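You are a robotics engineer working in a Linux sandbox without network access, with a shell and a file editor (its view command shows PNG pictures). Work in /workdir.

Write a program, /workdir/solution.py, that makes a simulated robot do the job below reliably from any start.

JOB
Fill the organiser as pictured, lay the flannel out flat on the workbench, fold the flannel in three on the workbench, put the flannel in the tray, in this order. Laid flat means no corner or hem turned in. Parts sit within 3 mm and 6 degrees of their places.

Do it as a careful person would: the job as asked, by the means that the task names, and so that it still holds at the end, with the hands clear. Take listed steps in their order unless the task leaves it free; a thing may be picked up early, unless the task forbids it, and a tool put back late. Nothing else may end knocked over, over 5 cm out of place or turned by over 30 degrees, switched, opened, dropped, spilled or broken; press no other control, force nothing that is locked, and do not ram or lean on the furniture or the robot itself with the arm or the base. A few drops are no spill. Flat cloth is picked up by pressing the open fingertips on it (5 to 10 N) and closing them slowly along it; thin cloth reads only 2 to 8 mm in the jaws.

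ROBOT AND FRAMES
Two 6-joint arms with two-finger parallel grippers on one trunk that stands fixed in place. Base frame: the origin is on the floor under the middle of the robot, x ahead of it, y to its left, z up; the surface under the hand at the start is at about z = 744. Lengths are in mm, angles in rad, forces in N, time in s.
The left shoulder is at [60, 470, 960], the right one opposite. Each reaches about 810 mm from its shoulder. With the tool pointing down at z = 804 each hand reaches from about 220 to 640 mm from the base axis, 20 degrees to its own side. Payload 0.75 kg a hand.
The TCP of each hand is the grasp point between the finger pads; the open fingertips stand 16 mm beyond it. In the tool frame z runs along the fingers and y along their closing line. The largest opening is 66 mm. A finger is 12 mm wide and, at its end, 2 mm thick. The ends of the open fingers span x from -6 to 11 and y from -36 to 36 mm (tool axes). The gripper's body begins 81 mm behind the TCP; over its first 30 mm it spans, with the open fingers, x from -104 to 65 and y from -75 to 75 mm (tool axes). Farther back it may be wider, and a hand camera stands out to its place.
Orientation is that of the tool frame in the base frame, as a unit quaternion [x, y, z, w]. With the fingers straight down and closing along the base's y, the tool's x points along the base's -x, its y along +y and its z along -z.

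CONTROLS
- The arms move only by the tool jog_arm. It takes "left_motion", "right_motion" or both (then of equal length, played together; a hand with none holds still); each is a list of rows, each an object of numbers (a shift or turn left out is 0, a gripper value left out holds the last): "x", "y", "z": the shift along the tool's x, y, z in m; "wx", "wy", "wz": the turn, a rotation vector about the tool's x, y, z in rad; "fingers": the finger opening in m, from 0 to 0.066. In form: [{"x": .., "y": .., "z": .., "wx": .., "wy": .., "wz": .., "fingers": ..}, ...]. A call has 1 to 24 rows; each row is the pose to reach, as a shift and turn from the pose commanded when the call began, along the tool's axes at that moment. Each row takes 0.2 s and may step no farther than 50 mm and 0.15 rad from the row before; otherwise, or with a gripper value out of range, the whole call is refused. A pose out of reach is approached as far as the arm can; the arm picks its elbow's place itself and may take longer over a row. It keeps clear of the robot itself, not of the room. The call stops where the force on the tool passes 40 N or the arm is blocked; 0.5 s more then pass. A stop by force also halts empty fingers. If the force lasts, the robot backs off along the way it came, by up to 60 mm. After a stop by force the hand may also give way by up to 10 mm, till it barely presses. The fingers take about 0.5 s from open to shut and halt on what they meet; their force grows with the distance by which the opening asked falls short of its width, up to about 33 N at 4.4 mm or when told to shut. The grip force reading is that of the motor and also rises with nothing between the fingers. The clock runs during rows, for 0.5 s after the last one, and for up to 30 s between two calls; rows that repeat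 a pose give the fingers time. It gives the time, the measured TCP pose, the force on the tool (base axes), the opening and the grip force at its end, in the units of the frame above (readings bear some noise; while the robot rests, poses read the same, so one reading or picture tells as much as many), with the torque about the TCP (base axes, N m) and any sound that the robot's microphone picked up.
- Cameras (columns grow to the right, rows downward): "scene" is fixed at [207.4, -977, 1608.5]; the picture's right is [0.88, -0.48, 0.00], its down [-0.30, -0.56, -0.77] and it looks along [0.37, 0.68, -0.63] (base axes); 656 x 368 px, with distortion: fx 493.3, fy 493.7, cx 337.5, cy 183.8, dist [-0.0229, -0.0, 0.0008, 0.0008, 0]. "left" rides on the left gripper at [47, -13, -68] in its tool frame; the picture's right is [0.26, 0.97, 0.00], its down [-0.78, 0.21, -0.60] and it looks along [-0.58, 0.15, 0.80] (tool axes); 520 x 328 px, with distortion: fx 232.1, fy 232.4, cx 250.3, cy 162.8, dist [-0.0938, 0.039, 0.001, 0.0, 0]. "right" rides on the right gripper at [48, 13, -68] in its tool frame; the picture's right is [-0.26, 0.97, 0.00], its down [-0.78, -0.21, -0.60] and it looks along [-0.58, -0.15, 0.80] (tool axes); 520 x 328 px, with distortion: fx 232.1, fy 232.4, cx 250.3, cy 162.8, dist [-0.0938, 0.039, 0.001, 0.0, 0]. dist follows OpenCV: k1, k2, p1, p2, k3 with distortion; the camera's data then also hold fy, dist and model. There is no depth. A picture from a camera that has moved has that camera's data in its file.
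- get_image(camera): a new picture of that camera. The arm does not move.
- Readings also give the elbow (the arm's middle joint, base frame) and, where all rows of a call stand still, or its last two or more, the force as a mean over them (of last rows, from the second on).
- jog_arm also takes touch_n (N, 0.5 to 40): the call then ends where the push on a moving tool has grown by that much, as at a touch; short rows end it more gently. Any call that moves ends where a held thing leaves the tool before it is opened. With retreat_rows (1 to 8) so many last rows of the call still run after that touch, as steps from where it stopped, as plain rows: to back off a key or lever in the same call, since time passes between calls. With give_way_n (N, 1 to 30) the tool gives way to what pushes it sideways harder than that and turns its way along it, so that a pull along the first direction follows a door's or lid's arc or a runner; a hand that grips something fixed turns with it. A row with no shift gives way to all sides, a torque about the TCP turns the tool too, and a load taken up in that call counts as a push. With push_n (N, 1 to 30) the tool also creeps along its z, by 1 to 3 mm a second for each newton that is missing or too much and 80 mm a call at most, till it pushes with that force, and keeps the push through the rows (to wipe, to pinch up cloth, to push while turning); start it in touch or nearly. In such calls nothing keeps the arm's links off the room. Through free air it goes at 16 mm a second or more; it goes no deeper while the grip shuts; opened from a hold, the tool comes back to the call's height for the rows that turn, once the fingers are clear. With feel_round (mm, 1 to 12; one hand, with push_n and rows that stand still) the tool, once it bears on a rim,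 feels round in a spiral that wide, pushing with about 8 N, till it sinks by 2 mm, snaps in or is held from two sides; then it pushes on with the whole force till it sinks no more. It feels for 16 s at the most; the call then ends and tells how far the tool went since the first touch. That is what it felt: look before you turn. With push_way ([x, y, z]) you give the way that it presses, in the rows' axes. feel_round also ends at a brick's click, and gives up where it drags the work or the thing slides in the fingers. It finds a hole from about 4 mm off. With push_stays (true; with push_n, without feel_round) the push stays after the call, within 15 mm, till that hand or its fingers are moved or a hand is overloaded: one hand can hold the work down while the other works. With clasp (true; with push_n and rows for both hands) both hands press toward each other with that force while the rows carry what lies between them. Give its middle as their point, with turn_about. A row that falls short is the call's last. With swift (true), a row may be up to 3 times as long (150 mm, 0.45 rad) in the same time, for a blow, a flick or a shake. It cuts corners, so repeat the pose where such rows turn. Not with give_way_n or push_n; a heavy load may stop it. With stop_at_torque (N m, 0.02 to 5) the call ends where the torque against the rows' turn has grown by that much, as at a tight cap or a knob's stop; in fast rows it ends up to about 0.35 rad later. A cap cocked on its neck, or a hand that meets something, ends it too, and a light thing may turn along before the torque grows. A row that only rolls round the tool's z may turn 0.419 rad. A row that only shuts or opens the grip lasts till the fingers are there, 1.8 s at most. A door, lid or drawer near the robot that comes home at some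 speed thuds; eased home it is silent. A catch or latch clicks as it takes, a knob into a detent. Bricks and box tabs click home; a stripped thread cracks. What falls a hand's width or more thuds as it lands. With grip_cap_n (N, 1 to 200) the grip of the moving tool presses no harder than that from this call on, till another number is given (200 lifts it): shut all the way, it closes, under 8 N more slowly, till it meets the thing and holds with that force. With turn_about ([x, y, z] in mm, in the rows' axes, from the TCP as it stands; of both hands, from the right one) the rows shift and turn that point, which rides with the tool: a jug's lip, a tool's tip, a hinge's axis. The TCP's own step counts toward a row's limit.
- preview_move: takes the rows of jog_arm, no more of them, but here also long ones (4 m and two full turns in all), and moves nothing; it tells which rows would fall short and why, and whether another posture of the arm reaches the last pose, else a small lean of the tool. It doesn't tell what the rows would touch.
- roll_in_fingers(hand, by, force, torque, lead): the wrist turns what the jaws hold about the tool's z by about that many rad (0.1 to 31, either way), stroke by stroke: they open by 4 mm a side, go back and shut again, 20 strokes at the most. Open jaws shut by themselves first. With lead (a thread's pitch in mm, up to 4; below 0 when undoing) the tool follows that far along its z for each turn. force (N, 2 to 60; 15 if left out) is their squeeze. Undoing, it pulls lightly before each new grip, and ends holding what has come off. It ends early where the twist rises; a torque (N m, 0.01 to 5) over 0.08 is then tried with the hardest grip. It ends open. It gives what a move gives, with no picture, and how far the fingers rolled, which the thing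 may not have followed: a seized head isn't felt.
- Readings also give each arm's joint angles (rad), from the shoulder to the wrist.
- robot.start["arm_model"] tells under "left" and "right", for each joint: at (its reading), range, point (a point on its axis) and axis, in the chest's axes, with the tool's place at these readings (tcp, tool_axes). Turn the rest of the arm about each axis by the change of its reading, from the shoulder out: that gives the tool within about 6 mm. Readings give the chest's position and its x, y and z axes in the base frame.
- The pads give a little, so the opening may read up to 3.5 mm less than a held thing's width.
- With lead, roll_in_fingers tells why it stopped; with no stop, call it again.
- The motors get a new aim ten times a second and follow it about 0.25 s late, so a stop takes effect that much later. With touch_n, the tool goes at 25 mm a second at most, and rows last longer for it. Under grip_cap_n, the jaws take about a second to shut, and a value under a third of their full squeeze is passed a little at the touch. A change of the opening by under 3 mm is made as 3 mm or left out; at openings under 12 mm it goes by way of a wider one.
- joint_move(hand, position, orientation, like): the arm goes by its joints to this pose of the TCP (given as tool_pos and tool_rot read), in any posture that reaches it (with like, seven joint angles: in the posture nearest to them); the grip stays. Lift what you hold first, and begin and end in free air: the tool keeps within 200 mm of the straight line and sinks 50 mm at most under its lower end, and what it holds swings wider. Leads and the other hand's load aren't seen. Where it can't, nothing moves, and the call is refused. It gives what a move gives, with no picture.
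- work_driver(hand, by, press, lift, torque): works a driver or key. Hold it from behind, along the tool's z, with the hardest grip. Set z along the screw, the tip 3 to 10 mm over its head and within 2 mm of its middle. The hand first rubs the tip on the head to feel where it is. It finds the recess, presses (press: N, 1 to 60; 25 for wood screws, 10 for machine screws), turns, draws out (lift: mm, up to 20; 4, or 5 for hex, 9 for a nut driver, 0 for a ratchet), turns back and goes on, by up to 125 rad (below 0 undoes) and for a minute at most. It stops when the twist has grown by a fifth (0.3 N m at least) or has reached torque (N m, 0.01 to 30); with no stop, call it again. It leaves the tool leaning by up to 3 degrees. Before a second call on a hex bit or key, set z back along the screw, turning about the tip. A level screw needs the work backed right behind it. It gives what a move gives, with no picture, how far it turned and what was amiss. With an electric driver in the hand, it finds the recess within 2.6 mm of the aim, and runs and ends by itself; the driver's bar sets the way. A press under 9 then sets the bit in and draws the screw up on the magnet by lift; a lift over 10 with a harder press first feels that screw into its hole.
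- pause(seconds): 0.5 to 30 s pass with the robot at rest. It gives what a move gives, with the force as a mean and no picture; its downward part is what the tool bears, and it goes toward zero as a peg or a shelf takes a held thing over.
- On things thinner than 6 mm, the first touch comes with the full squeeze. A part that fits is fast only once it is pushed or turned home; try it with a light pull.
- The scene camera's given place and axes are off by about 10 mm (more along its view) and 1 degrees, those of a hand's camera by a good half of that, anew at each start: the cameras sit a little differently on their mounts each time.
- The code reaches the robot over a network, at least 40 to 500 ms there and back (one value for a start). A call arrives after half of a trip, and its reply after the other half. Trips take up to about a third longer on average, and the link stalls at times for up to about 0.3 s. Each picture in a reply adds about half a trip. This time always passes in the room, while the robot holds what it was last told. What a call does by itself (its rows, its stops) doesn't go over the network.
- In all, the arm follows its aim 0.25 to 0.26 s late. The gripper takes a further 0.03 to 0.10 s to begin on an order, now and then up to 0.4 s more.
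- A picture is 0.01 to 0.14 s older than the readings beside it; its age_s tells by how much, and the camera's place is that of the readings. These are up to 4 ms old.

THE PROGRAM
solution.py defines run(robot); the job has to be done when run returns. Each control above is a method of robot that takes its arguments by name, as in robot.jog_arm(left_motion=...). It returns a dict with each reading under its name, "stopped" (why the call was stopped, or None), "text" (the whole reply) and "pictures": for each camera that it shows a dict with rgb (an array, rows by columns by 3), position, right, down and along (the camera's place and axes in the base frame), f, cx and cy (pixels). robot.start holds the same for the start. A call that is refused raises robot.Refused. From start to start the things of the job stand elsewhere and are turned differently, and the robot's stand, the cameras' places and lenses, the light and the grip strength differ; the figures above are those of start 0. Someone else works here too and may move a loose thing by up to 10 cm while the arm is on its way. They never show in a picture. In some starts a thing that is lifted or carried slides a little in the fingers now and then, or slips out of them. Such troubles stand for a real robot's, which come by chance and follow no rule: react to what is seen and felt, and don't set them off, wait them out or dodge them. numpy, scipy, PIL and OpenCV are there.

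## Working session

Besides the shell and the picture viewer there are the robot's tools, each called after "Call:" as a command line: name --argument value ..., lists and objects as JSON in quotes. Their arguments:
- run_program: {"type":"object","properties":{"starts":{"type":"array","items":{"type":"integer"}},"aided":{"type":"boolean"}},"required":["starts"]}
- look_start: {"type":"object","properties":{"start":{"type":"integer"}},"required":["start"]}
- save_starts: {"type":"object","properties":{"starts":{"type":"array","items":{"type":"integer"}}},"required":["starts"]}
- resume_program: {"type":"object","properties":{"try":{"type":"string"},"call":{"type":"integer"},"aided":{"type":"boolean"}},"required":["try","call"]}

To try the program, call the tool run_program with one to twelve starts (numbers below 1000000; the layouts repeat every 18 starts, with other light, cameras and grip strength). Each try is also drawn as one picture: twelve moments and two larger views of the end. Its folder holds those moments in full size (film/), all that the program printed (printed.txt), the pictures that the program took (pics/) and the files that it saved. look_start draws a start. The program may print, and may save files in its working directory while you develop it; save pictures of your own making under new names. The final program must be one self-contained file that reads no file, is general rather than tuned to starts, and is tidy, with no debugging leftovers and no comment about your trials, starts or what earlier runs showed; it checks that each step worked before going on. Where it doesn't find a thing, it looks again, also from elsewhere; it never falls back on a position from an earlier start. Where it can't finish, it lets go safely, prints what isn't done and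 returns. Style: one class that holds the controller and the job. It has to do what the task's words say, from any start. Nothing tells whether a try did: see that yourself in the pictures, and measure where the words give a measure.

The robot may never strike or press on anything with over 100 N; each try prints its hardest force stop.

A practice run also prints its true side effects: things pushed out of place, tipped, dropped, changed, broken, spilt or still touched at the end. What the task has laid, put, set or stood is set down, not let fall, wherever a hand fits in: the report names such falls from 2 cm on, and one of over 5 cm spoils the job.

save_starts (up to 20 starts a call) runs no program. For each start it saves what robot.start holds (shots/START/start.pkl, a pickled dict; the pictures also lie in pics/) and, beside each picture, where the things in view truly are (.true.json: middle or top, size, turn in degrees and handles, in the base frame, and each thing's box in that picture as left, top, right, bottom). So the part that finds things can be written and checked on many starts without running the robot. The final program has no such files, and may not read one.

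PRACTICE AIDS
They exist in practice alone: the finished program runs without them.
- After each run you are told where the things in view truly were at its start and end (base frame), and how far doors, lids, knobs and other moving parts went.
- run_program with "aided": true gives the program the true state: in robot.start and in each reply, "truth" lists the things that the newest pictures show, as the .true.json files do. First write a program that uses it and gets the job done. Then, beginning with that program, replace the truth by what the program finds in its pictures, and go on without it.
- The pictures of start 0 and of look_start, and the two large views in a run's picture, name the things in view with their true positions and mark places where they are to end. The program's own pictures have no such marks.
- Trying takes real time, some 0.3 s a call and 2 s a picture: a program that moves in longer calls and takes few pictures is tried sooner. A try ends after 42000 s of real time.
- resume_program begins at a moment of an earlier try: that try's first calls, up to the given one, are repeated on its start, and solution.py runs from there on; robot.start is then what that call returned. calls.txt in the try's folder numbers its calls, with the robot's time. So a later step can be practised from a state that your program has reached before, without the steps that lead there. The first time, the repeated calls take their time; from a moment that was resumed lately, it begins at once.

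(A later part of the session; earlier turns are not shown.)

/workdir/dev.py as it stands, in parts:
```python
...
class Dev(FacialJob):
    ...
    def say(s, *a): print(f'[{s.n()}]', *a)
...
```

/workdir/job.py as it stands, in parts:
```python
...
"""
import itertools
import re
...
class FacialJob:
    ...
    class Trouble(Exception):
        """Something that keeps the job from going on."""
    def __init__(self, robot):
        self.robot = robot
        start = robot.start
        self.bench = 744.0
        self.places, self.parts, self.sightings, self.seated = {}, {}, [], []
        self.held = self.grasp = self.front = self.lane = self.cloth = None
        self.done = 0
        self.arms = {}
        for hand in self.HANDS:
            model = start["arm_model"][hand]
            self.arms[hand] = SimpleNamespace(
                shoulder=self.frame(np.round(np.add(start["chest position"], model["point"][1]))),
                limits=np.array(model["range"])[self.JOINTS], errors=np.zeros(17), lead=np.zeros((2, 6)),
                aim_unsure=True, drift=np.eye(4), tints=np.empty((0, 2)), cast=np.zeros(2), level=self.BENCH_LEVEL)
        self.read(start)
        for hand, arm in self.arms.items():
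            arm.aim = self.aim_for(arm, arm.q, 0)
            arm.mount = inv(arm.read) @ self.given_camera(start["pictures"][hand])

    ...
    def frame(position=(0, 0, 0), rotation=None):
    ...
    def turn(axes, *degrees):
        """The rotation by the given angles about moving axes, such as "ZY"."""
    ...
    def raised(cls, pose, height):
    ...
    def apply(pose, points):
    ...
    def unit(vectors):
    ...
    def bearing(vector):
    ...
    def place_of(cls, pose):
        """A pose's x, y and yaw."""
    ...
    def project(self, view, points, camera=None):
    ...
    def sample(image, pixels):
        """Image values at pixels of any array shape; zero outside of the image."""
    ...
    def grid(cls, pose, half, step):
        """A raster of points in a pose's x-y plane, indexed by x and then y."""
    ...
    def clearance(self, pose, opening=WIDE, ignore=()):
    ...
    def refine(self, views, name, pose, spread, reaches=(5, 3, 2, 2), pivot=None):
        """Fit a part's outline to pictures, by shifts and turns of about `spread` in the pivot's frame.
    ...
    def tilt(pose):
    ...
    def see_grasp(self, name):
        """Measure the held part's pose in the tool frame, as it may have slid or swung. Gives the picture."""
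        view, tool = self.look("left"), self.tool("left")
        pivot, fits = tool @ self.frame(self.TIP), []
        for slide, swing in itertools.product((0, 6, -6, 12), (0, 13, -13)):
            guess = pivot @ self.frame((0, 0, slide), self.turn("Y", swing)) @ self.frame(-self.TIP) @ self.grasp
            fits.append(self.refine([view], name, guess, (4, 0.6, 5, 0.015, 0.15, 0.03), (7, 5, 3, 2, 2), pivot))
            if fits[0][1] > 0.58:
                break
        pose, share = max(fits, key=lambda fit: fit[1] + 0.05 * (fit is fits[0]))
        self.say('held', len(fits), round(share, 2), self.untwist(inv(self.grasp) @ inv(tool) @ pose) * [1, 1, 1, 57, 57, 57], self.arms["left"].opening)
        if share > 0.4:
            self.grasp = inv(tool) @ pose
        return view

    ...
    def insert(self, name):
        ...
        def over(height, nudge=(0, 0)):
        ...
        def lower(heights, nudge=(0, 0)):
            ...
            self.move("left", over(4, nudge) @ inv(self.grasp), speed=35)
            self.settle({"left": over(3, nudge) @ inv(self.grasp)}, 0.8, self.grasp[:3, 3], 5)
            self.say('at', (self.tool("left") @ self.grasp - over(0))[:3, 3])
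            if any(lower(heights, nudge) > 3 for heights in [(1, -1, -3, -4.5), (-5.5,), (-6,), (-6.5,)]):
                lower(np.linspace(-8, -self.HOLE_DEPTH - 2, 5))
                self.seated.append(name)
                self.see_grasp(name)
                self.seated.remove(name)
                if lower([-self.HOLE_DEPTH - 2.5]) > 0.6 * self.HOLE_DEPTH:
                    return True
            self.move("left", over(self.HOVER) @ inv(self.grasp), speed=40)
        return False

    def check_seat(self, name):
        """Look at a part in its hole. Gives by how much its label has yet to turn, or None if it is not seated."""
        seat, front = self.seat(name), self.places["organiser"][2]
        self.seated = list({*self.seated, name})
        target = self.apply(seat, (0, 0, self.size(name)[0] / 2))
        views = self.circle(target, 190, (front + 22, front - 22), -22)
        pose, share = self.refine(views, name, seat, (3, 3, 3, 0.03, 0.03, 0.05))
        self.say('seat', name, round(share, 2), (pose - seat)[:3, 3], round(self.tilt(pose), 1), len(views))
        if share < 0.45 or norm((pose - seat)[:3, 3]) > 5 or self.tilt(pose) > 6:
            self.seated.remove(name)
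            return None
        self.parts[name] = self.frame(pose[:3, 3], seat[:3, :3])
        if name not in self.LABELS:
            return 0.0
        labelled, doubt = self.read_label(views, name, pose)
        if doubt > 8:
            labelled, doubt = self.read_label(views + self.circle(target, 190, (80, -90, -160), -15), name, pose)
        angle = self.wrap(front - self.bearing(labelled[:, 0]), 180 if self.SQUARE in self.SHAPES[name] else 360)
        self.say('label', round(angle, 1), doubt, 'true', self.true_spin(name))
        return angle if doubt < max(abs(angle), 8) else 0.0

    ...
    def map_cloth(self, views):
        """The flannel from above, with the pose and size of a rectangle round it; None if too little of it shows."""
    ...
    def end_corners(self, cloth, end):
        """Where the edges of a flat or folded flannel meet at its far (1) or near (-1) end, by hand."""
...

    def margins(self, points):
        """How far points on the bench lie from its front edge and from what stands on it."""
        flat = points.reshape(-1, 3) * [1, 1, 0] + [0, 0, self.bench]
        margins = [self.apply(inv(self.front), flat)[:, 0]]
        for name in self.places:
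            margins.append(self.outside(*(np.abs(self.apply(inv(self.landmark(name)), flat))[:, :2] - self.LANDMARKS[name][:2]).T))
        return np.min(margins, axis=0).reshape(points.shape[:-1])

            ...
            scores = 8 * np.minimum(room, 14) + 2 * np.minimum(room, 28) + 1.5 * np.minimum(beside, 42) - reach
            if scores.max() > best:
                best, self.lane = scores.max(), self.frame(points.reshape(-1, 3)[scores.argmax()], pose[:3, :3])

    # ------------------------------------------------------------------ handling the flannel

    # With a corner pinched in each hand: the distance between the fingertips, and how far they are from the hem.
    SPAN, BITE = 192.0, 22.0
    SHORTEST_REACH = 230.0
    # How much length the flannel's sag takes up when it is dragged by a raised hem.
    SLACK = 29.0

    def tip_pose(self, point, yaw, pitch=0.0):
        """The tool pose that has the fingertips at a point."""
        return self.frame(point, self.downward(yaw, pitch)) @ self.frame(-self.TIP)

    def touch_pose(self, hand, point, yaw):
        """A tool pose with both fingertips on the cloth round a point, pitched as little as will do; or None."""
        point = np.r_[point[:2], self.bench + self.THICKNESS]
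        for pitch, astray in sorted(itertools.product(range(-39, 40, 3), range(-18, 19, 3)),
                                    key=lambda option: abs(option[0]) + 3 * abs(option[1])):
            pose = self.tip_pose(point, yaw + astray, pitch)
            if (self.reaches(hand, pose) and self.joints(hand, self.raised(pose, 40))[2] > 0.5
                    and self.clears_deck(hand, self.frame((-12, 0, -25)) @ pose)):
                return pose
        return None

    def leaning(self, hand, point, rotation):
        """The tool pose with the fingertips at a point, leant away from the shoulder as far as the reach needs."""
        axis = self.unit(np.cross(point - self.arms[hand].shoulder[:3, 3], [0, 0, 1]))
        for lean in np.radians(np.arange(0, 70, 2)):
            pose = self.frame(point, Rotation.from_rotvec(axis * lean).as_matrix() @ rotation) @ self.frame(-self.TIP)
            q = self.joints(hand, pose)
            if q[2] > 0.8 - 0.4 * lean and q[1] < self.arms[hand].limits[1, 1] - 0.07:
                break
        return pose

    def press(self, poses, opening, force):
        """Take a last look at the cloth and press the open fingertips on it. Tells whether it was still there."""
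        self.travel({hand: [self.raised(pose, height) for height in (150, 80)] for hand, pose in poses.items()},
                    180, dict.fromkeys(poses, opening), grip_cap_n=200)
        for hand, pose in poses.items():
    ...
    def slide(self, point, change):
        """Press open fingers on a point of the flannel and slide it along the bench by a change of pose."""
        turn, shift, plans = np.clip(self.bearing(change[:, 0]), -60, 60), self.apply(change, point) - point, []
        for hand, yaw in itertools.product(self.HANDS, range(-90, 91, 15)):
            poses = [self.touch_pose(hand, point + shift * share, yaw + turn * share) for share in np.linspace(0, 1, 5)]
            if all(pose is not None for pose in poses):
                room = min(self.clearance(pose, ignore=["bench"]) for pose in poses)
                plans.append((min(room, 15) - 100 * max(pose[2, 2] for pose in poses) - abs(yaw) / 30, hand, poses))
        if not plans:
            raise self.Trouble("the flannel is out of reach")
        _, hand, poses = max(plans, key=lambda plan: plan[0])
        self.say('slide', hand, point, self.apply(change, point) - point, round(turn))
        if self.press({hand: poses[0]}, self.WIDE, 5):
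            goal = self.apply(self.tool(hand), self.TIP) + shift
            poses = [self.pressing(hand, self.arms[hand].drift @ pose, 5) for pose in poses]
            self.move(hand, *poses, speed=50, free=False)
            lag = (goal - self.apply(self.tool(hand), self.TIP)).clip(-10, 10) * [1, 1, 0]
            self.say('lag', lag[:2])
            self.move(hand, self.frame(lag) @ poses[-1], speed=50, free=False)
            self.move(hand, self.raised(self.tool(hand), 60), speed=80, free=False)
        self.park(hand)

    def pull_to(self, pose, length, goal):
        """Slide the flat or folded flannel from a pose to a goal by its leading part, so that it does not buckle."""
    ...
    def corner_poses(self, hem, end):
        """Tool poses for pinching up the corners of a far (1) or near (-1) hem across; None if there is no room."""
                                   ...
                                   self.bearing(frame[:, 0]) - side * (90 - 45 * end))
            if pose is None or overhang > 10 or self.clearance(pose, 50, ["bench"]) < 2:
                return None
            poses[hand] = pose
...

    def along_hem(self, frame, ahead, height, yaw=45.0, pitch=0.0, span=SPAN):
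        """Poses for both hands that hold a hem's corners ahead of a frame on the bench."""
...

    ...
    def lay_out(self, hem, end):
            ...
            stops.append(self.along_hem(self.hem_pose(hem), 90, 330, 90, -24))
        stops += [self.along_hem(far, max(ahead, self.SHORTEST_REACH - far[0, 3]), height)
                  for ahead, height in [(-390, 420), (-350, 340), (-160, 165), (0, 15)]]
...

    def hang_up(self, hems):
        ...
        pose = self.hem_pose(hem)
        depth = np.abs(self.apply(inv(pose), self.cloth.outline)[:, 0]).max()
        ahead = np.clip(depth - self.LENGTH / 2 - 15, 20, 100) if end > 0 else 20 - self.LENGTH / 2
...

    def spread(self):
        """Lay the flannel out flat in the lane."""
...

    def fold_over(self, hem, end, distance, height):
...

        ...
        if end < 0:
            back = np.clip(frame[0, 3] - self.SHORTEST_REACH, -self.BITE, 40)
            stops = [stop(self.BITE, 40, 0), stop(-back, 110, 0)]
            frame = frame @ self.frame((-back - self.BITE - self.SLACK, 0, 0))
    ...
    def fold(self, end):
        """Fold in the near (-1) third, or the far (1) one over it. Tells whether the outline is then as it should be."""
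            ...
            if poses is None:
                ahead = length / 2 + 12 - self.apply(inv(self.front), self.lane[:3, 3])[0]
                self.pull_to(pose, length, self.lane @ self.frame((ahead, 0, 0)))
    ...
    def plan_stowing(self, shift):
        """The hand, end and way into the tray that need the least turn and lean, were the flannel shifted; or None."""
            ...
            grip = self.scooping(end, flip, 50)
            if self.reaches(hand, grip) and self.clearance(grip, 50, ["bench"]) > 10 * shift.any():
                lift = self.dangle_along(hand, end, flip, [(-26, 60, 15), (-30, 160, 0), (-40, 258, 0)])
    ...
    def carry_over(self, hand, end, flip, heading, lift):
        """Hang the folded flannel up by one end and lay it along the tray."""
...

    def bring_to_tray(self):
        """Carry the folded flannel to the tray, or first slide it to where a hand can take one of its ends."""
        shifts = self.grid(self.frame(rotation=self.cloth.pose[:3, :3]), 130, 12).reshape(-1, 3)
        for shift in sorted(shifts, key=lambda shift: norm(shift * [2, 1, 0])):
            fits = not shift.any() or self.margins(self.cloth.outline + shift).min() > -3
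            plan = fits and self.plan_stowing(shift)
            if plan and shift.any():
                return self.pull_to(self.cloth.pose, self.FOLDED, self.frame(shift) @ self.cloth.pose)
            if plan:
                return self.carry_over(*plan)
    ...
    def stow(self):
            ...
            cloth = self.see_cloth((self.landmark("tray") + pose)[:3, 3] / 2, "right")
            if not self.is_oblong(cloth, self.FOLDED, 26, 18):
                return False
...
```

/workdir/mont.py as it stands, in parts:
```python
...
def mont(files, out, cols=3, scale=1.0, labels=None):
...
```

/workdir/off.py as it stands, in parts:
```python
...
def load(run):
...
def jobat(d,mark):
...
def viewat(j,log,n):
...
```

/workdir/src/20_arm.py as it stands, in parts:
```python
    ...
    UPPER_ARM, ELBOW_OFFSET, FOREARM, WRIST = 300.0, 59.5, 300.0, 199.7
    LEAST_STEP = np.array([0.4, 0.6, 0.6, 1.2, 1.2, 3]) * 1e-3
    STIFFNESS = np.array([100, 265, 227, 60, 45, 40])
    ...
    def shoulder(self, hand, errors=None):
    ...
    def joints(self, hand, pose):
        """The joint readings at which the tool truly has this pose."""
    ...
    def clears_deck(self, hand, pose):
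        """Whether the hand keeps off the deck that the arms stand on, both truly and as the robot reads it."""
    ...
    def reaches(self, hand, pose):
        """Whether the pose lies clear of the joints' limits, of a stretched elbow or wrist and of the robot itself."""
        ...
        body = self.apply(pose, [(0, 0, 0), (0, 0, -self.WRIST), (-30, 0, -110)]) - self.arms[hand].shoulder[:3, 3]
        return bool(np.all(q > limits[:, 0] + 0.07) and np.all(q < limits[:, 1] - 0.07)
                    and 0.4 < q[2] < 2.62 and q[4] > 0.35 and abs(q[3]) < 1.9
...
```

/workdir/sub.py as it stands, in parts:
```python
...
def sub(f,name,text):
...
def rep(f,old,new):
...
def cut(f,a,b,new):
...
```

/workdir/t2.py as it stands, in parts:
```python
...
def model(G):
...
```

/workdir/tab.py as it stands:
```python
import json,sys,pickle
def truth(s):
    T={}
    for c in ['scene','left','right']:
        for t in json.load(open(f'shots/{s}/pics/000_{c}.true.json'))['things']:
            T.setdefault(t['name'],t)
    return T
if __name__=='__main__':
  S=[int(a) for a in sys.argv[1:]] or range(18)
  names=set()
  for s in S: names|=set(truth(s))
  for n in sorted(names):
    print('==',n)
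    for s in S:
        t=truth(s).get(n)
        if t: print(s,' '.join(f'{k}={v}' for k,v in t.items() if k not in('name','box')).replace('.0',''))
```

```bash
cd /workdir && python3 - <<'E'
from sub import *
rep('20','np.all(q > limits[:, 0] + 0.07) and np.all(q < limits[:, 1] - 0.07)','np.all(q > limits[:, 0]) and np.all(q < limits[:, 1])')
rep('05','limits=np.array(model["range"])[self.JOINTS], errors','limits=np.array(model["range"])[self.JOINTS] + np.outer(self.JOINT_RESERVE, (1, -1)),\n                errors')
rep('20','    LEAST_STEP =','    JOINT_RESERVE = (0.07, 0.03, 0.07, 0.07, 0.07, 0.07)\n    LEAST_STEP =')
sub('80','touch_pose','''
    def touch_pose(self, hand, point, yaw, ignore=()):
        """A free tool pose with both fingertips on the cloth round a point, pitched as little as will do; or None."""
        point = np.r_[point[:2], self.bench + self.THICKNESS]
        options = itertools.product(range(-39, 40, 3), range(-18, 19, 6)) if self.stretch(hand, point) < 730 else []
        for pitch, astray in sorted(options, key=lambda option: abs(option[0]) + 3 * abs(option[1])):
            pose = self.tip_pose(point, yaw + astray, pitch)
            if (self.reaches(hand, pose) and self.joints(hand, self.raised(pose, 40))[2] > 0.5
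                    and self.clears_deck(hand, self.frame((-12, 0, -25)) @ pose)
                    and self.clearance(pose, 50, ["bench", *ignore]) > 2):
                return pose
        return None

    def stretch(self, hand, point):
        return norm((point - self.arms[hand].shoulder[:3, 3])[:2])
''')
sub('80','leaning','''
    def leaning(self, hand, point, rotation):
        """The tool pose with the fingertips at a point, leant as far as the arm's reach or the deck's edge needs."""
        def leant(axis, angle):
            return self.frame(point, Rotation.from_rotvec(axis * angle).as_matrix() @ rotation) @ self.frame(-self.TIP)

        outward, leans = self.unit(np.cross(point - self.arms[hand].shoulder[:3, 3], [0, 0, 1])), np.arange(0, 1.2, 0.035)
        for lean in leans:
            q = self.joints(hand, leant(outward, lean))
            if q[2] > 0.8 - 0.4 * lean and q[1] < self.arms[hand].limits[1, 1]:
                break
        poses = [leant(outward, lean)] + [leant(np.array([0, 1, 0]), angle) for angle in leans[:18]]
        return next((pose for pose in poses if self.clears_deck(hand, self.frame((-8, 0, -8)) @ pose)), poses[-1])
''')
rep('80','SHORTEST_REACH = 230.0','SHORTEST_REACH, EASY_REACH = 208.0, 650.0')
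rep('80','max(ahead, self.SHORTEST_REACH - far[0, 3])','max(ahead, self.SHORTEST_REACH + 20 - far[0, 3])')
rep('80','self.touch_pose(hand, point + shift * share, yaw + turn * share) for share in np.linspace(0, 1, 5)]','self.touch_pose(hand, point + shift * share, yaw + turn * share, ["tray", "board"])\n                     for share in np.linspace(0, 1, 5)]')
rep('80','''            if pose is None or overhang > 10 or self.clearance(pose, 50, ["bench"]) < 2:''','''            if pose is None or overhang > 10:''')
rep('80','''    def along_hem(''','''    def least_shift(self, points, works):
        """The least shift that keeps points on free bench and passes a test, if possible with some play all round."""
        step, cells = 6, sorted(itertools.product(range(-22, 23), repeat=2), key=norm)

        @functools.cache
        def passes(x, y):
            return bool(works(np.array([x, y, 0.0]) * step))

        for play, margin in [(1, 2), (1, -8), (0, -8)]:
            for x, y in cells:
                if (self.margins(points[::4] + [x * step, y * step, 0]).min() > margin and passes(x, y)
                        and all(passes(x + way, y) and passes(x, y + way) for way in (-play, play))):
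                    return self.frame((x * step, y * step, 0))
        raise self.Trouble("there is no room to take hold of the flannel")

    def into_reach(self, change, hem, end, points):
        """The change of the flannel's pose, close to a given one, after which both corners of a hem can be pinched."""
        def works(shift):
            return self.corner_poses({hand: self.apply(change, corner) + shift for hand, corner in hem.items()}, end)

        return self.least_shift(self.apply(change, points), works) @ change

    def along_hem(''')
rep('00','import itertools','import functools\nimport itertools')
cut('80','        depth = np.abs(self.apply(inv(pose), self.cloth.outline)','    def spread(','''        depths = np.abs(self.apply(inv(pose), self.cloth.outline)[:, 0])
        ahead = np.clip(depths.max() - self.LENGTH / 2 - 10, 20, 100) if end > 0 else 20 - self.LENGTH / 2
        change = self.into_reach(self.lane @ self.frame((ahead, 0, 0)) @ inv(pose), hem, end, self.cloth.outline[depths < 120])
        self.slide(self.apply(pose, (-end * depths.max() / 2, -20, 0)), change)

''')
cut('80','                ahead = length / 2 + 12','            else:','''                change = self.frame(pose[:3, 3], self.lane[:3, :3]) @ inv(pose)
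                self.pull_to(pose, length, self.into_reach(change, hem, end, self.cloth.outline) @ pose)
''')
rep('80','''            back = np.clip(frame[0, 3] - self.SHORTEST_REACH, -self.BITE, 40)
''','''            beyond = max(itertools.starmap(self.stretch, self.end_corners(self.cloth, 1).items())) - self.EASY_REACH
            back = min(1.5 * beyond - 50, frame[0, 3] - self.SHORTEST_REACH, 48 + self.apply(inv(self.front), frame[:3, 3])[0])
            back = np.clip(back, 0, 60)
''')
sub('85','bring_to_tray','''
    def bring_to_tray(self):
        """Carry the folded flannel to the tray, or first slide it to where a hand can take one of its ends."""
        plan, pose = self.plan_stowing(np.zeros(3)), self.cloth.pose
        if plan:
            self.carry_over(*plan)
        else:
            self.pull_to(pose, self.FOLDED, self.least_shift(self.cloth.outline, self.plan_stowing) @ pose)
''')
rep('85','> 10 * shift.any():','> 0:')
# filling checks
rep('60','''            if fits[0][1] > 0.58:''','''            if fits[0][1] > 0.7:''')
rep('60','fit[1] + 0.05 * (fit is fits[0]))','fit[1] + (0.05 + 0.04 * (fit[1] > 0.58)) * (fit is fits[0]))')
rep('60','''                if lower([-self.HOLE_DEPTH - 2.5]) > 0.6 * self.HOLE_DEPTH:
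                    return True
''','''                if (lower([-self.HOLE_DEPTH - 2.5]) > 0.7 * self.HOLE_DEPTH
                        and norm((self.parts[name] - over(0))[:2, 3]) < 4.5):
                    return True
''')
rep('60','''        self.say('seat', name, round(share, 2), (pose - seat)[:3, 3], round(self.tilt(pose), 1), len(views))
        if share < 0.45 or norm((pose - seat)[:3, 3]) > 5 or self.tilt(pose) > 6:
''','''        cocked = [self.refine(views, name, seat @ self.frame((0, 0, 14), self.turn("ZYZ", way, 12, -way)) @ self.frame((0, 0, -11)),
                              (3, 3, 3, 0.1, 0.1, 0.05)) for way in range(0, 360, 60) if share < 0.62]
        self.say('seat', name, round(share, 2), (pose - seat)[:3, 3], round(self.tilt(pose), 1), len(views))
        if (share < 0.45 or norm((pose - seat)[:3, 3]) > 5 or self.tilt(pose) > 6
                or any(self.tilt(rival) > 8 and fit > share + 0.07 for rival, fit in cocked)):
''')
E
python3 build.py - ; cat cv.py | head -12; python3 - <<'E'
from off import *
ims=[]
for run in ('038_start40','038_start44','038_start52'):
    d=load(run); j=jobat(d,'fold2'); n2=d['marks']['fold2'][0]
    for k in ([k for k in d['keep'] if k[0]<=n2][-1],d['keep'][-1]):
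        c=j.map_cloth([viewat(j,d['log'],n) for n in k[2]]); P=j.grid(j.raised(c.pose,15),(105,165),1.1)[::-1,::-1]
        V=sorted(c.views,key=lambda v:-j.sample(v.clear,j.project(v,P)).mean())
        ims+=[j.sample(v.rgb,j.project(v,P))[...,::-1].clip(0,255).astype(np.uint8) for v in V[:1+(k is d['keep'][-1])]]
mont(ims,'tmp/a.png',3,1)
E
```

```text
"""cv.py run k... : crops round the flannel of the pictures of the k-th see_cloth"""
from off import *
import glob
ims=[];lab=[]
for a in sys.argv[1:]:
    r,ks=a.split(':'); run=sorted(glob.glob('runs/'+r+'*'))[-1][5:]; d=load(run); L=d['log']
    for k in ks.split(','):
        for n in d['keep'][int(k)][2][:int(__import__('os').environ.get('N',3))]:
            im=list(L[n]['pictures'].values())[0]['rgb']; t=FacialJob.tint(im.astype(np.float32)); m=cv2.morphologyEx(((t[...,1]>28)&(t[...,0]>8)).astype(np.uint8),cv2.MORPH_OPEN,np.ones((7,7)))
            cs=cv2.findContours(m,0,1)[0]; x,y,w,h=cv2.boundingRect(max(cs,key=cv2.contourArea)) if cs else (0,0,520,328); s=int(max(w,h)*1.35)
            ims.append(cv2.resize(cv2.getRectSubPix(np.ascontiguousarray(im[...,::-1]),(s,s),(x+w/2,y+h/2)),(380,380),interpolation=cv2.INTER_CUBIC)); lab.append(f'{run[9:]}:{n}')
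mont(ims,'tmp/a.png',min(len(ims),4 if len(ims)<5 else 6),1 if len(ims)<5 else .68,lab)
```

View /workdir/tmp/a.png

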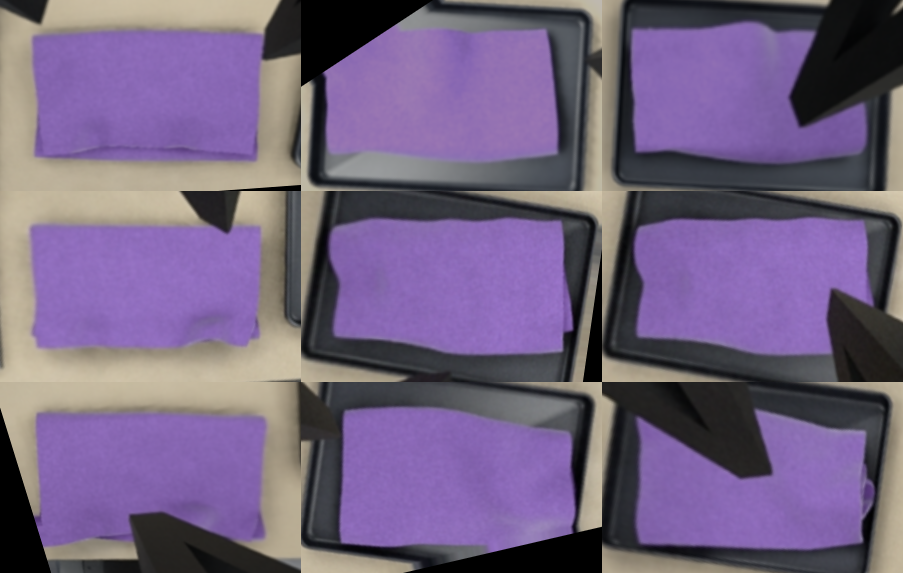

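```bash
cd /workdir
python3 - <<'E'
from sub import *
rep('85','self.FOLDED, 26, 18)','self.FOLDED + 6, 34, 28)')
E
python3 build.py e16.py && cat > t30.py <<'E'
from off import *
for run,mark,k in [('038_start39','lane',0),('038_start41','fold1',3),('038_start52','fold1',6)]:
    d=load(run); log=d['log']; j=jobat(d,mark); j.say=lambda *a:0
    for a in j.arms.values(): a.limits=a.limits+np.outer(j.JOINT_RESERVE,(1,-1))
    j.cloth=j.map_cloth([viewat(j,log,n) for n in d['keep'][k][2]]); t=time.time()
    def slide(p,c): print(run,p,j.apply(c,p)-p,round(j.bearing(c[:,0])),round(time.time()-t,1)); raise StopIteration
    j.slide=slide
    try: j.spread() if mark=='lane' else j.fold(1)
    except StopIteration: pass
    except AttributeError as e: print(run,'pinch',e)
E
python3 t30.py
```

```text
038_start39 [470.9 -35.5 737.2] [-123.1    3.     0. ] -22 1.2Traceback (most recent call last):
  File "/workdir/t30.py", line 8, in <module>
    try: j.spread() if mark=='lane' else j.fold(1)
                                         ~~~~~~^^^
  File "/workdir/job.py", line 1842, in fold
    self.pull_to(pose, length, self.into_reach(change, hem, end, self.cloth.outline) @ pose)
                               ~~~~~~~~~~~~~~~^^^^^^^^^^^^^^^^^^^^^^^^^^^^^^^^^^^^^^
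  File "/workdir/job.py", line 1743, in into_reach
    return self.least_shift(self.apply(change, points), works) @ change
           ~~~~~~~~~~~~~~~~^^^^^^^^^^^^^^^^^^^^^^^^^^^^^^^^^^^
  File "/workdir/job.py", line 1736, in least_shift
    raise self.Trouble("there is no room to take hold of the flannel")
job.FacialJob.Trouble: there is no room to take hold of the flannel
```

```bash
cd /workdir && cat > t31.py <<'E'
from off import *
d=load('038_start41'); log=d['log']; j=jobat(d,'fold1'); j.say=lambda *a:0
for a in j.arms.values(): a.limits=a.limits+np.outer(j.JOINT_RESERVE,(1,-1))
print([k[0] for k in d['keep']][:6])
j.cloth=j.map_cloth([viewat(j,log,n) for n in d['keep'][4][2]]); hem=j.end_corners(j.cloth,1); print(hem)
for x in range(-24,-80,-6):
    print(x,*[f"{'+' if j.corner_poses({h:c+(x,y,0) for h,c in hem.items()},1) else '.'}{j.margins(j.cloth.outline+(x,y,0)).min():3.0f}" for y in range(-6,36,6)])
E
python3 t31.py
```

```text
[247, 263, 290, 306, 332, 348]
{'left': array([584.4, 280.3, 731.9]), 'right': array([561.8,  35.5, 731.9])}
-24 .  6 . 12 . 17 . 22 . 20 . 14 .  8
-30 .  6 . 12 . 16 . 16 . 16 . 14 .  8
-36 .  7 . 10 . 10 . 10 . 10 . 10 .  9
-42 .  5 .  4 .  4 .  4 .  4 .  4 +  4
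-48 . -1 . -2 . -2 . -2 . -2 + -2 + -2
-54 . -7 . -8 . -8 . -8 . -8 + -8 + -8
-60 .-13 .-14 .-14 .-14 .-14 +-14 +-14
-66 .-19 .-20 .-20 .-20 +-20 +-20 +-20
-72 .-25 .-26 .-26 .-26 +-26 +-26 +-26
-78 .-31 .-32 .-32 +-32 +-32 +-32 +-32
```

```bash
cd /workdir && python3 - <<'E'
from sub import *
rep('70','def margins(self, points):','def margins(self, points, overhang=0):')
rep('70','margins = [self.apply(inv(self.front), flat)[:, 0]]','margins = [self.apply(inv(self.front), flat)[:, 0] + overhang]')
rep('80','for play, margin in [(1, 2), (1, -8), (0, -8)]:','for play, margin, overhang in [(1, 2, 0), (1, -2, 28), (0, -8, 32)]:')
rep('80','y * step, 0]).min() > margin','y * step, 0], overhang).min() > margin')
rep('80','''                change = self.frame(pose[:3, 3], self.lane[:3, :3]) @ inv(pose)
''','''                turn = self.place_of(inv(pose) @ self.lane)[2]
                change = pose @ self.frame(rotation=self.turn("Z", turn - np.clip(turn, -4, 4))) @ inv(pose)
''')
E
python3 build.py e16.py; sed -i "s/'fold1',3/'fold1',4/" t30.py; python3 t30.py 2>&1 | tail -3
```

```text
038_start39 [470.9 -35.5 737.2] [-123.1    3.     0. ] -22 1.0
038_start41 [364.8 212.2 731.9] [-48.  30.   0.] 0 8.7
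038_start52 pinch 'FacialJob' object has no attribute 'robot'
```

Call:
run_program --starts '[57,77,64,70,73,61,65,66]' --aided true

```text
start 57: the program ran to its end; ended at 808 s after 410 calls; force stops 0; side effects: none; picture: runs/041_start57/film.png
truly, at the start (base frame, mm): cleanser bottle middle [295.0, 541.0, 750.0], turned -2.0 degrees; rose toner flask middle [401.0, 407.0, 781.0], turned 92.0 degrees; serum dropper bottle middle [405.0, 356.0, 778.0], turned -91.0 degrees; clay mask pot middle [302.0, 387.0, 762.0], turned 64.0 degrees; mask mixing cup middle [323.0, 280.0, 760.0], turned -91.0 degrees; eye balm pot middle [419.0, 475.0, 760.0], turned 80.0 degrees; flannel middle [471.0, 59.0, 748.0], its own corners [[488.0, -35.0, 734.0], [484.0, 37.0, 734.0], [521.0, 240.0, 742.0], [614.0, 16.0, 735.0]], 41% lying open; workbench top [622.0, 6.0, 731.0], turned -91.0 degrees; cloth tray top [449.0, -324.0, 735.0], turned -108.0 degrees; facial kit board middle [440.0, 355.0, 735.0], turned -91.0 degrees; tray middle [449.0, -324.0, 741.0], turned -108.0 degrees; facial organiser middle [535.0, 353.0, 752.0], turned -91.0 degrees
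truly, at the end (base frame, mm): cleanser bottle middle [567.0, 419.0, 793.0], turned -90.0 degrees; rose toner flask middle [565.0, 353.0, 791.0], turned 89.0 degrees; serum dropper bottle middle [563.0, 286.0, 788.0], turned -92.0 degrees; clay mask pot middle [507.0, 419.0, 772.0], turned -91.0 degrees; mask mixing cup middle [505.0, 353.0, 770.0], turned 91.0 degrees; eye balm pot middle [504.0, 288.0, 770.0], turned -92.0 degrees; flannel middle [450.0, -321.0, 746.0], its own corners [[333.0, -332.0, 744.0], [555.0, -383.0, 744.0], [588.0, -307.0, 753.0], [363.0, -231.0, 763.0]], 36% lying open; cloth tray top [449.0, -324.0, 735.0], turned -108.0 degrees; facial organiser middle [535.0, 353.0, 752.0], turned -91.0 degrees; facial kit board middle [440.0, 355.0, 735.0], turned -91.0 degrees; facial leaflet middle [779.0, 235.0, 864.0], turned -97.0 degrees; tray middle [449.0, -324.0, 741.0], turned -108.0 degrees

start 77: the program ran to its end; ended at 802 s after 400 calls; force stops 0; side effects: none; picture: runs/041_start77/film.png
truly, at the start (base frame, mm): cleanser bottle middle [415.0, 384.0, 786.0], turned -91.0 degrees; rose toner flask middle [418.0, 534.0, 784.0], turned -91.0 degrees; serum dropper bottle middle [417.0, 459.0, 781.0], turned -91.0 degrees; clay mask pot middle [350.0, 478.0, 765.0], turned -38.0 degrees; mask mixing cup middle [298.0, 354.0, 763.0], turned -63.0 degrees; eye balm pot middle [304.0, 581.0, 763.0], turned -21.0 degrees; flannel middle [484.0, 162.0, 751.0], its own corners [[501.0, 68.0, 737.0], [497.0, 140.0, 736.0], [533.0, 343.0, 745.0], [627.0, 119.0, 738.0]], 41% lying open; workbench top [634.0, 109.0, 734.0], turned -91.0 degrees; cloth tray top [427.0, -93.0, 738.0], turned -84.0 degrees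; tray middle [427.0, -93.0, 744.0], turned -84.0 degrees; facial kit board middle [452.0, 458.0, 738.0], turned -91.0 degrees; facial organiser middle [547.0, 456.0, 755.0], turned -91.0 degrees
truly, at the end (base frame, mm): cleanser bottle middle [578.0, 522.0, 796.0], turned -91.0 degrees; rose toner flask middle [576.0, 456.0, 794.0], turned -90.0 degrees; serum dropper bottle middle [574.0, 390.0, 791.0], turned -90.0 degrees; clay mask pot middle [518.0, 524.0, 775.0], turned -93.0 degrees; mask mixing cup middle [516.0, 457.0, 773.0], turned 116.0 degrees; eye balm pot middle [515.0, 392.0, 773.0], turned -89.0 degrees; flannel middle [484.0, 162.0, 751.0], its own corners [[501.0, 68.0, 737.0], [497.0, 140.0, 736.0], [533.0, 343.0, 745.0], [627.0, 119.0, 738.0]], 41% lying open; cloth tray top [427.0, -93.0, 738.0], turned -84.0 degrees; facial organiser middle [546.0, 456.0, 755.0], turned -92.0 degrees; facial kit board middle [452.0, 458.0, 738.0], turned -91.0 degrees; facial leaflet middle [763.0, 417.0, 866.0], turned -86.0 degrees

start 64: the program ran to its end; ended at 846 s after 456 calls; force stops 0; side effects: none; picture: runs/041_start64/film.png
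truly, at the start (base frame, mm): cleanser bottle middle [355.0, 294.0, 789.0], turned -88.0 degrees; rose toner flask middle [332.0, 478.0, 787.0], turned -63.0 degrees; serum dropper bottle middle [352.0, 369.0, 784.0], turned -88.0 degrees; clay mask pot middle [272.0, 366.0, 768.0], turned -88.0 degrees; mask mixing cup middle [276.0, 266.0, 767.0], turned -30.0 degrees; eye balm pot middle [258.0, 480.0, 766.0], turned 13.0 degrees; flannel middle [438.0, 76.0, 755.0], its own corners [[460.0, -16.0, 740.0], [452.0, 55.0, 740.0], [475.0, 260.0, 748.0], [583.0, 42.0, 742.0]], 41% lying open; workbench top [591.0, 33.0, 738.0], turned -88.0 degrees; cloth tray top [465.0, -198.0, 741.0], turned -85.0 degrees; facial kit board middle [387.0, 370.0, 741.0], turned -88.0 degrees; facial organiser middle [482.0, 374.0, 758.0], turned -88.0 degrees; tray middle [465.0, -198.0, 747.0], turned -85.0 degrees
truly, at the end (base frame, mm): cleanser bottle middle [511.0, 441.0, 799.0], turned -86.0 degrees; rose toner flask middle [513.0, 375.0, 797.0], turned 92.0 degrees; serum dropper bottle middle [516.0, 310.0, 794.0], turned -89.0 degrees; clay mask pot middle [450.0, 438.0, 778.0], turned -86.0 degrees; mask mixing cup middle [453.0, 373.0, 777.0], turned 126.0 degrees; eye balm pot middle [456.0, 307.0, 776.0], turned -86.0 degrees; flannel middle [466.0, -214.0, 758.0], its own corners [[356.0, -251.0, 751.0], [569.0, -211.0, 763.0], [539.0, -113.0, 744.0], [344.0, -195.0, 744.0]], 33% lying open; cloth tray top [475.0, -214.0, 741.0], turned -86.0 degrees; facial organiser middle [483.0, 374.0, 758.0], turned -88.0 degrees; facial kit board middle [388.0, 370.0, 741.0], turned -88.0 degrees; facial leaflet middle [750.0, 375.0, 870.0], turned -77.0 degrees; tray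 middle [475.0, -214.0, 747.0], turned -86.0 degrees

start 70: the program ran to its end; ended at 1020 s after 538 calls; force stops 0; side effects: none; picture: runs/041_start70/film.png
truly, at the start (base frame, mm): cleanser bottle middle [402.0, 290.0, 801.0], turned -90.0 degrees; rose toner flask middle [340.0, 482.0, 799.0], turned -98.0 degrees; serum dropper bottle middle [402.0, 365.0, 796.0], turned -90.0 degrees; clay mask pot middle [339.0, 372.0, 780.0], turned 81.0 degrees; mask mixing cup middle [322.0, 287.0, 778.0], turned -90.0 degrees; eye balm pot middle [281.0, 442.0, 778.0], turned 54.0 degrees; flannel middle [476.0, 69.0, 766.0], its own corners [[495.0, -24.0, 752.0], [489.0, 47.0, 751.0], [520.0, 251.0, 760.0], [619.0, 29.0, 753.0]], 41% lying open; workbench top [627.0, 20.0, 749.0], turned -90.0 degrees; cloth tray top [475.0, -214.0, 753.0], turned -88.0 degrees; tray middle [475.0, -214.0, 759.0], turned -88.0 degrees; facial kit board middle [437.0, 365.0, 753.0], turned -90.0 degrees
truly, at the end (base frame, mm): cleanser bottle middle [563.0, 430.0, 811.0], turned -89.0 degrees; rose toner flask middle [562.0, 365.0, 809.0], turned -88.0 degrees; serum dropper bottle middle [563.0, 298.0, 806.0], turned -91.0 degrees; clay mask pot middle [502.0, 431.0, 790.0], turned -90.0 degrees; mask mixing cup middle [503.0, 365.0, 788.0], turned 168.0 degrees; eye balm pot middle [503.0, 299.0, 788.0], turned -89.0 degrees; flannel middle [483.0, -211.0, 763.0], its own corners [[592.0, -180.0, 770.0], [356.0, -167.0, 762.0], [357.0, -253.0, 771.0], [598.0, -280.0, 782.0]], 36% lying open; cloth tray top [476.0, -216.0, 753.0], turned -88.0 degrees; facial organiser middle [532.0, 365.0, 770.0], turned -90.0 degrees; facial kit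 board middle [437.0, 365.0, 753.0], turned -90.0 degrees; facial leaflet middle [762.0, 257.0, 881.0], turned -102.0 degrees; tray middle [476.0, -216.0, 759.0], turned -88.0 degrees

start 73: the program ran to its end; ended at 916 s after 495 calls; force stops 0; side effects: none; picture: runs/041_start73/film.png
truly, at the start (base frame, mm): cleanser bottle middle [362.0, 408.0, 801.0], turned -180.0 degrees; rose toner flask middle [303.0, 448.0, 799.0], turned -6.0 degrees; serum dropper bottle middle [351.0, 550.0, 763.0], turned -175.0 degrees; clay mask pot middle [282.0, 377.0, 780.0], turned -84.0 degrees; mask mixing cup middle [265.0, 289.0, 779.0], turned -88.0 degrees; eye balm pot middle [244.0, 469.0, 778.0], turned 108.0 degrees; flannel middle [467.0, 99.0, 767.0], its own corners [[495.0, 8.0, 752.0], [482.0, 79.0, 752.0], [492.0, 285.0, 760.0], [614.0, 74.0, 754.0]], 41% lying open; workbench top [622.0, 66.0, 750.0], turned -84.0 degrees; cloth tray top [507.0, -285.0, 753.0], turned -109.0 degrees; facial kit board middle [397.0, 389.0, 753.0], turned -84.0 degrees; facial organiser middle [491.0, 399.0, 770.0], turned -84.0 degrees; tray middle [507.0, -285.0, 759.0], turned -109.0 degrees; facial leaflet middle [730.0, 348.0, 882.0], turned -97.0 degrees
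truly, at the end (base frame, mm): cleanser bottle middle [515.0, 467.0, 811.0], turned -83.0 degrees; rose toner flask middle [522.0, 402.0, 809.0], turned -82.0 degrees; serum dropper bottle middle [529.0, 336.0, 806.0], turned -85.0 degrees; clay mask pot middle [455.0, 461.0, 790.0], turned -80.0 degrees; mask mixing cup middle [462.0, 395.0, 789.0], turned 98.0 degrees; eye balm pot middle [470.0, 330.0, 788.0], turned -84.0 degrees; flannel middle [432.0, -273.0, 766.0], its own corners [[356.0, -178.0, 802.0], [554.0, -265.0, 776.0], [531.0, -362.0, 762.0], [322.0, -273.0, 788.0]], 36% lying open; workbench top [622.0, 66.0, 750.0], turned -84.0 degrees; cloth tray top [484.0, -274.0, 753.0], turned -109.0 degrees; facial organiser middle [492.0, 399.0, 770.0], turned -84.0 degrees; facial kit board middle [397.0, 389.0, 753.0], turned -84.0 degrees; facial leaflet middle [730.0, 348.0, 882.0], turned -97.0 degrees; tray middle [484.0, -274.0, 759.0], turned -109.0 degrees

start 61: the program ran to its end; ended at 719 s after 377 calls; force stops 0; side effects: none; picture: runs/041_start61/film.png
truly, at the start (base frame, mm): cleanser bottle middle [398.0, 316.0, 788.0], turned -89.0 degrees; rose toner flask middle [396.0, 466.0, 786.0], turned -89.0 degrees; serum dropper bottle middle [289.0, 447.0, 783.0], turned 126.0 degrees; clay mask pot middle [317.0, 389.0, 767.0], turned -89.0 degrees; mask mixing cup middle [286.0, 311.0, 765.0], turned -119.0 degrees; eye balm pot middle [321.0, 501.0, 765.0], turned 107.0 degrees; flannel middle [475.0, 96.0, 753.0], its own corners [[495.0, 3.0, 739.0], [488.0, 74.0, 739.0], [517.0, 278.0, 747.0], [619.0, 58.0, 740.0]], 41% lying open; workbench top [627.0, 49.0, 736.0], turned -89.0 degrees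; cloth tray top [450.0, -217.0, 740.0], turned -94.0 degrees; facial kit board middle [432.0, 391.0, 740.0], turned -89.0 degrees; facial organiser middle [527.0, 392.0, 757.0], turned -89.0 degrees; tray middle [450.0, -217.0, 746.0], turned -94.0 degrees
truly, at the end (base frame, mm): cleanser bottle middle [557.0, 458.0, 798.0], turned -89.0 degrees; rose toner flask middle [558.0, 393.0, 796.0], turned -89.0 degrees; serum dropper bottle middle [559.0, 327.0, 793.0], turned -88.0 degrees; clay mask pot middle [496.0, 457.0, 777.0], turned -88.0 degrees; mask mixing cup middle [498.0, 392.0, 775.0], turned 56.0 degrees; eye balm pot middle [499.0, 325.0, 775.0], turned -88.0 degrees; flannel middle [453.0, -231.0, 749.0], its own corners [[333.0, -279.0, 751.0], [572.0, -280.0, 748.0], [582.0, -164.0, 748.0], [341.0, -158.0, 747.0]], 37% lying open; workbench top [627.0, 49.0, 736.0], turned -89.0 degrees; cloth tray top [456.0, -234.0, 740.0], turned -96.0 degrees; facial organiser middle [527.0, 392.0, 757.0], turned -89.0 degrees; facial kit board middle [432.0, 391.0, 740.0], turned -89.0 degrees; facial leaflet middle [769.0, 386.0, 868.0], turned -100.0 degrees; tray middle [456.0, -234.0, 746.0], turned -96.0 degrees

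start 65: the program ran to its end; ended at 1160 s after 550 calls; force stops 2, the hardest at 40 N; side effects: none; picture: runs/041_start65/film.png
truly, at the start (base frame, mm): cleanser bottle middle [388.0, 305.0, 791.0], turned -85.0 degrees; rose toner flask middle [343.0, 482.0, 789.0], turned -44.0 degrees; serum dropper bottle middle [393.0, 402.0, 786.0], turned -63.0 degrees; clay mask pot middle [311.0, 373.0, 770.0], turned -151.0 degrees; mask mixing cup middle [281.0, 266.0, 768.0], turned -49.0 degrees; eye balm pot middle [260.0, 476.0, 768.0], turned -94.0 degrees; flannel middle [482.0, 92.0, 756.0], its own corners [[510.0, 2.0, 742.0], [497.0, 72.0, 742.0], [509.0, 278.0, 750.0], [629.0, 67.0, 743.0]], 41% lying open; workbench top [637.0, 58.0, 739.0], turned -85.0 degrees; cloth tray top [481.0, -220.0, 743.0], turned -114.0 degrees; tray middle [481.0, -220.0, 749.0], turned -114.0 degrees; facial kit board middle [415.0, 383.0, 743.0], turned -85.0 degrees; facial organiser middle [510.0, 392.0, 760.0], turned -85.0 degrees
truly, at the end (base frame, mm): cleanser bottle middle [534.0, 461.0, 801.0], turned -83.0 degrees; rose toner flask middle [540.0, 395.0, 799.0], turned -83.0 degrees; serum dropper bottle middle [547.0, 330.0, 796.0], turned -84.0 degrees; clay mask pot middle [474.0, 456.0, 780.0], turned -85.0 degrees; mask mixing cup middle [480.0, 389.0, 778.0], turned 129.0 degrees; eye balm pot middle [487.0, 324.0, 778.0], turned -83.0 degrees; flannel middle [423.0, -193.0, 757.0], its own corners [[301.0, -188.0, 747.0], [512.0, -289.0, 756.0], [551.0, -178.0, 750.0], [338.0, -86.0, 756.0]], 36% lying open; workbench top [637.0, 58.0, 739.0], turned -85.0 degrees; cloth tray top [488.0, -225.0, 743.0], turned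 -113.0 degrees; facial organiser middle [510.0, 392.0, 760.0], turned -85.0 degrees; facial kit board middle [415.0, 383.0, 743.0], turned -85.0 degrees; facial leaflet middle [786.0, 353.0, 872.0], turned -67.0 degrees; tray middle [488.0, -225.0, 749.0], turned -113.0 degrees

start 66: the program ran to its end; ended at 862 s after 403 calls; force stops 0; side effects: none; picture: runs/041_start66/film.png
truly, at the start (base frame, mm): cleanser bottle middle [422.0, 325.0, 788.0], turned -92.0 degrees; rose toner flask middle [457.0, 460.0, 786.0], turned -164.0 degrees; serum dropper bottle middle [425.0, 400.0, 783.0], turned -92.0 degrees; clay mask pot middle [327.0, 408.0, 767.0], turned 43.0 degrees; mask mixing cup middle [342.0, 325.0, 765.0], turned -92.0 degrees; eye balm pot middle [357.0, 514.0, 765.0], turned 179.0 degrees; flannel middle [489.0, 102.0, 753.0], its own corners [[505.0, 8.0, 739.0], [501.0, 80.0, 739.0], [540.0, 282.0, 747.0], [631.0, 57.0, 740.0]], 41% lying open; workbench top [638.0, 48.0, 736.0], turned -92.0 degrees; cloth tray top [453.0, -218.0, 740.0], turned -115.0 degrees; tray middle [453.0, -218.0, 746.0], turned -115.0 degrees; facial kit board middle [460.0, 399.0, 740.0], turned -92.0 degrees
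truly, at the end (base frame, mm): cleanser bottle middle [588.0, 460.0, 798.0], turned -91.0 degrees; rose toner flask middle [586.0, 394.0, 796.0], turned -91.0 degrees; serum dropper bottle middle [583.0, 328.0, 793.0], turned -92.0 degrees; clay mask pot middle [527.0, 463.0, 777.0], turned -91.0 degrees; mask mixing cup middle [526.0, 396.0, 775.0], turned 53.0 degrees; eye balm pot middle [524.0, 330.0, 775.0], turned -91.0 degrees; flannel middle [455.0, -220.0, 749.0], its own corners [[585.0, -231.0, 749.0], [366.0, -127.0, 750.0], [316.0, -222.0, 756.0], [530.0, -323.0, 759.0]], 37% lying open; workbench top [638.0, 48.0, 736.0], turned -92.0 degrees; cloth tray top [453.0, -218.0, 740.0], turned -115.0 degrees; facial organiser middle [555.0, 396.0, 757.0], turned -92.0 degrees; facial kit board middle [460.0, 399.0, 740.0], turned -92.0 degrees; facial leaflet middle [793.0, 324.0, 868.0], turned -94.0 degrees; tray middle [453.0, -218.0, 746.0], turned -115.0 degrees
```

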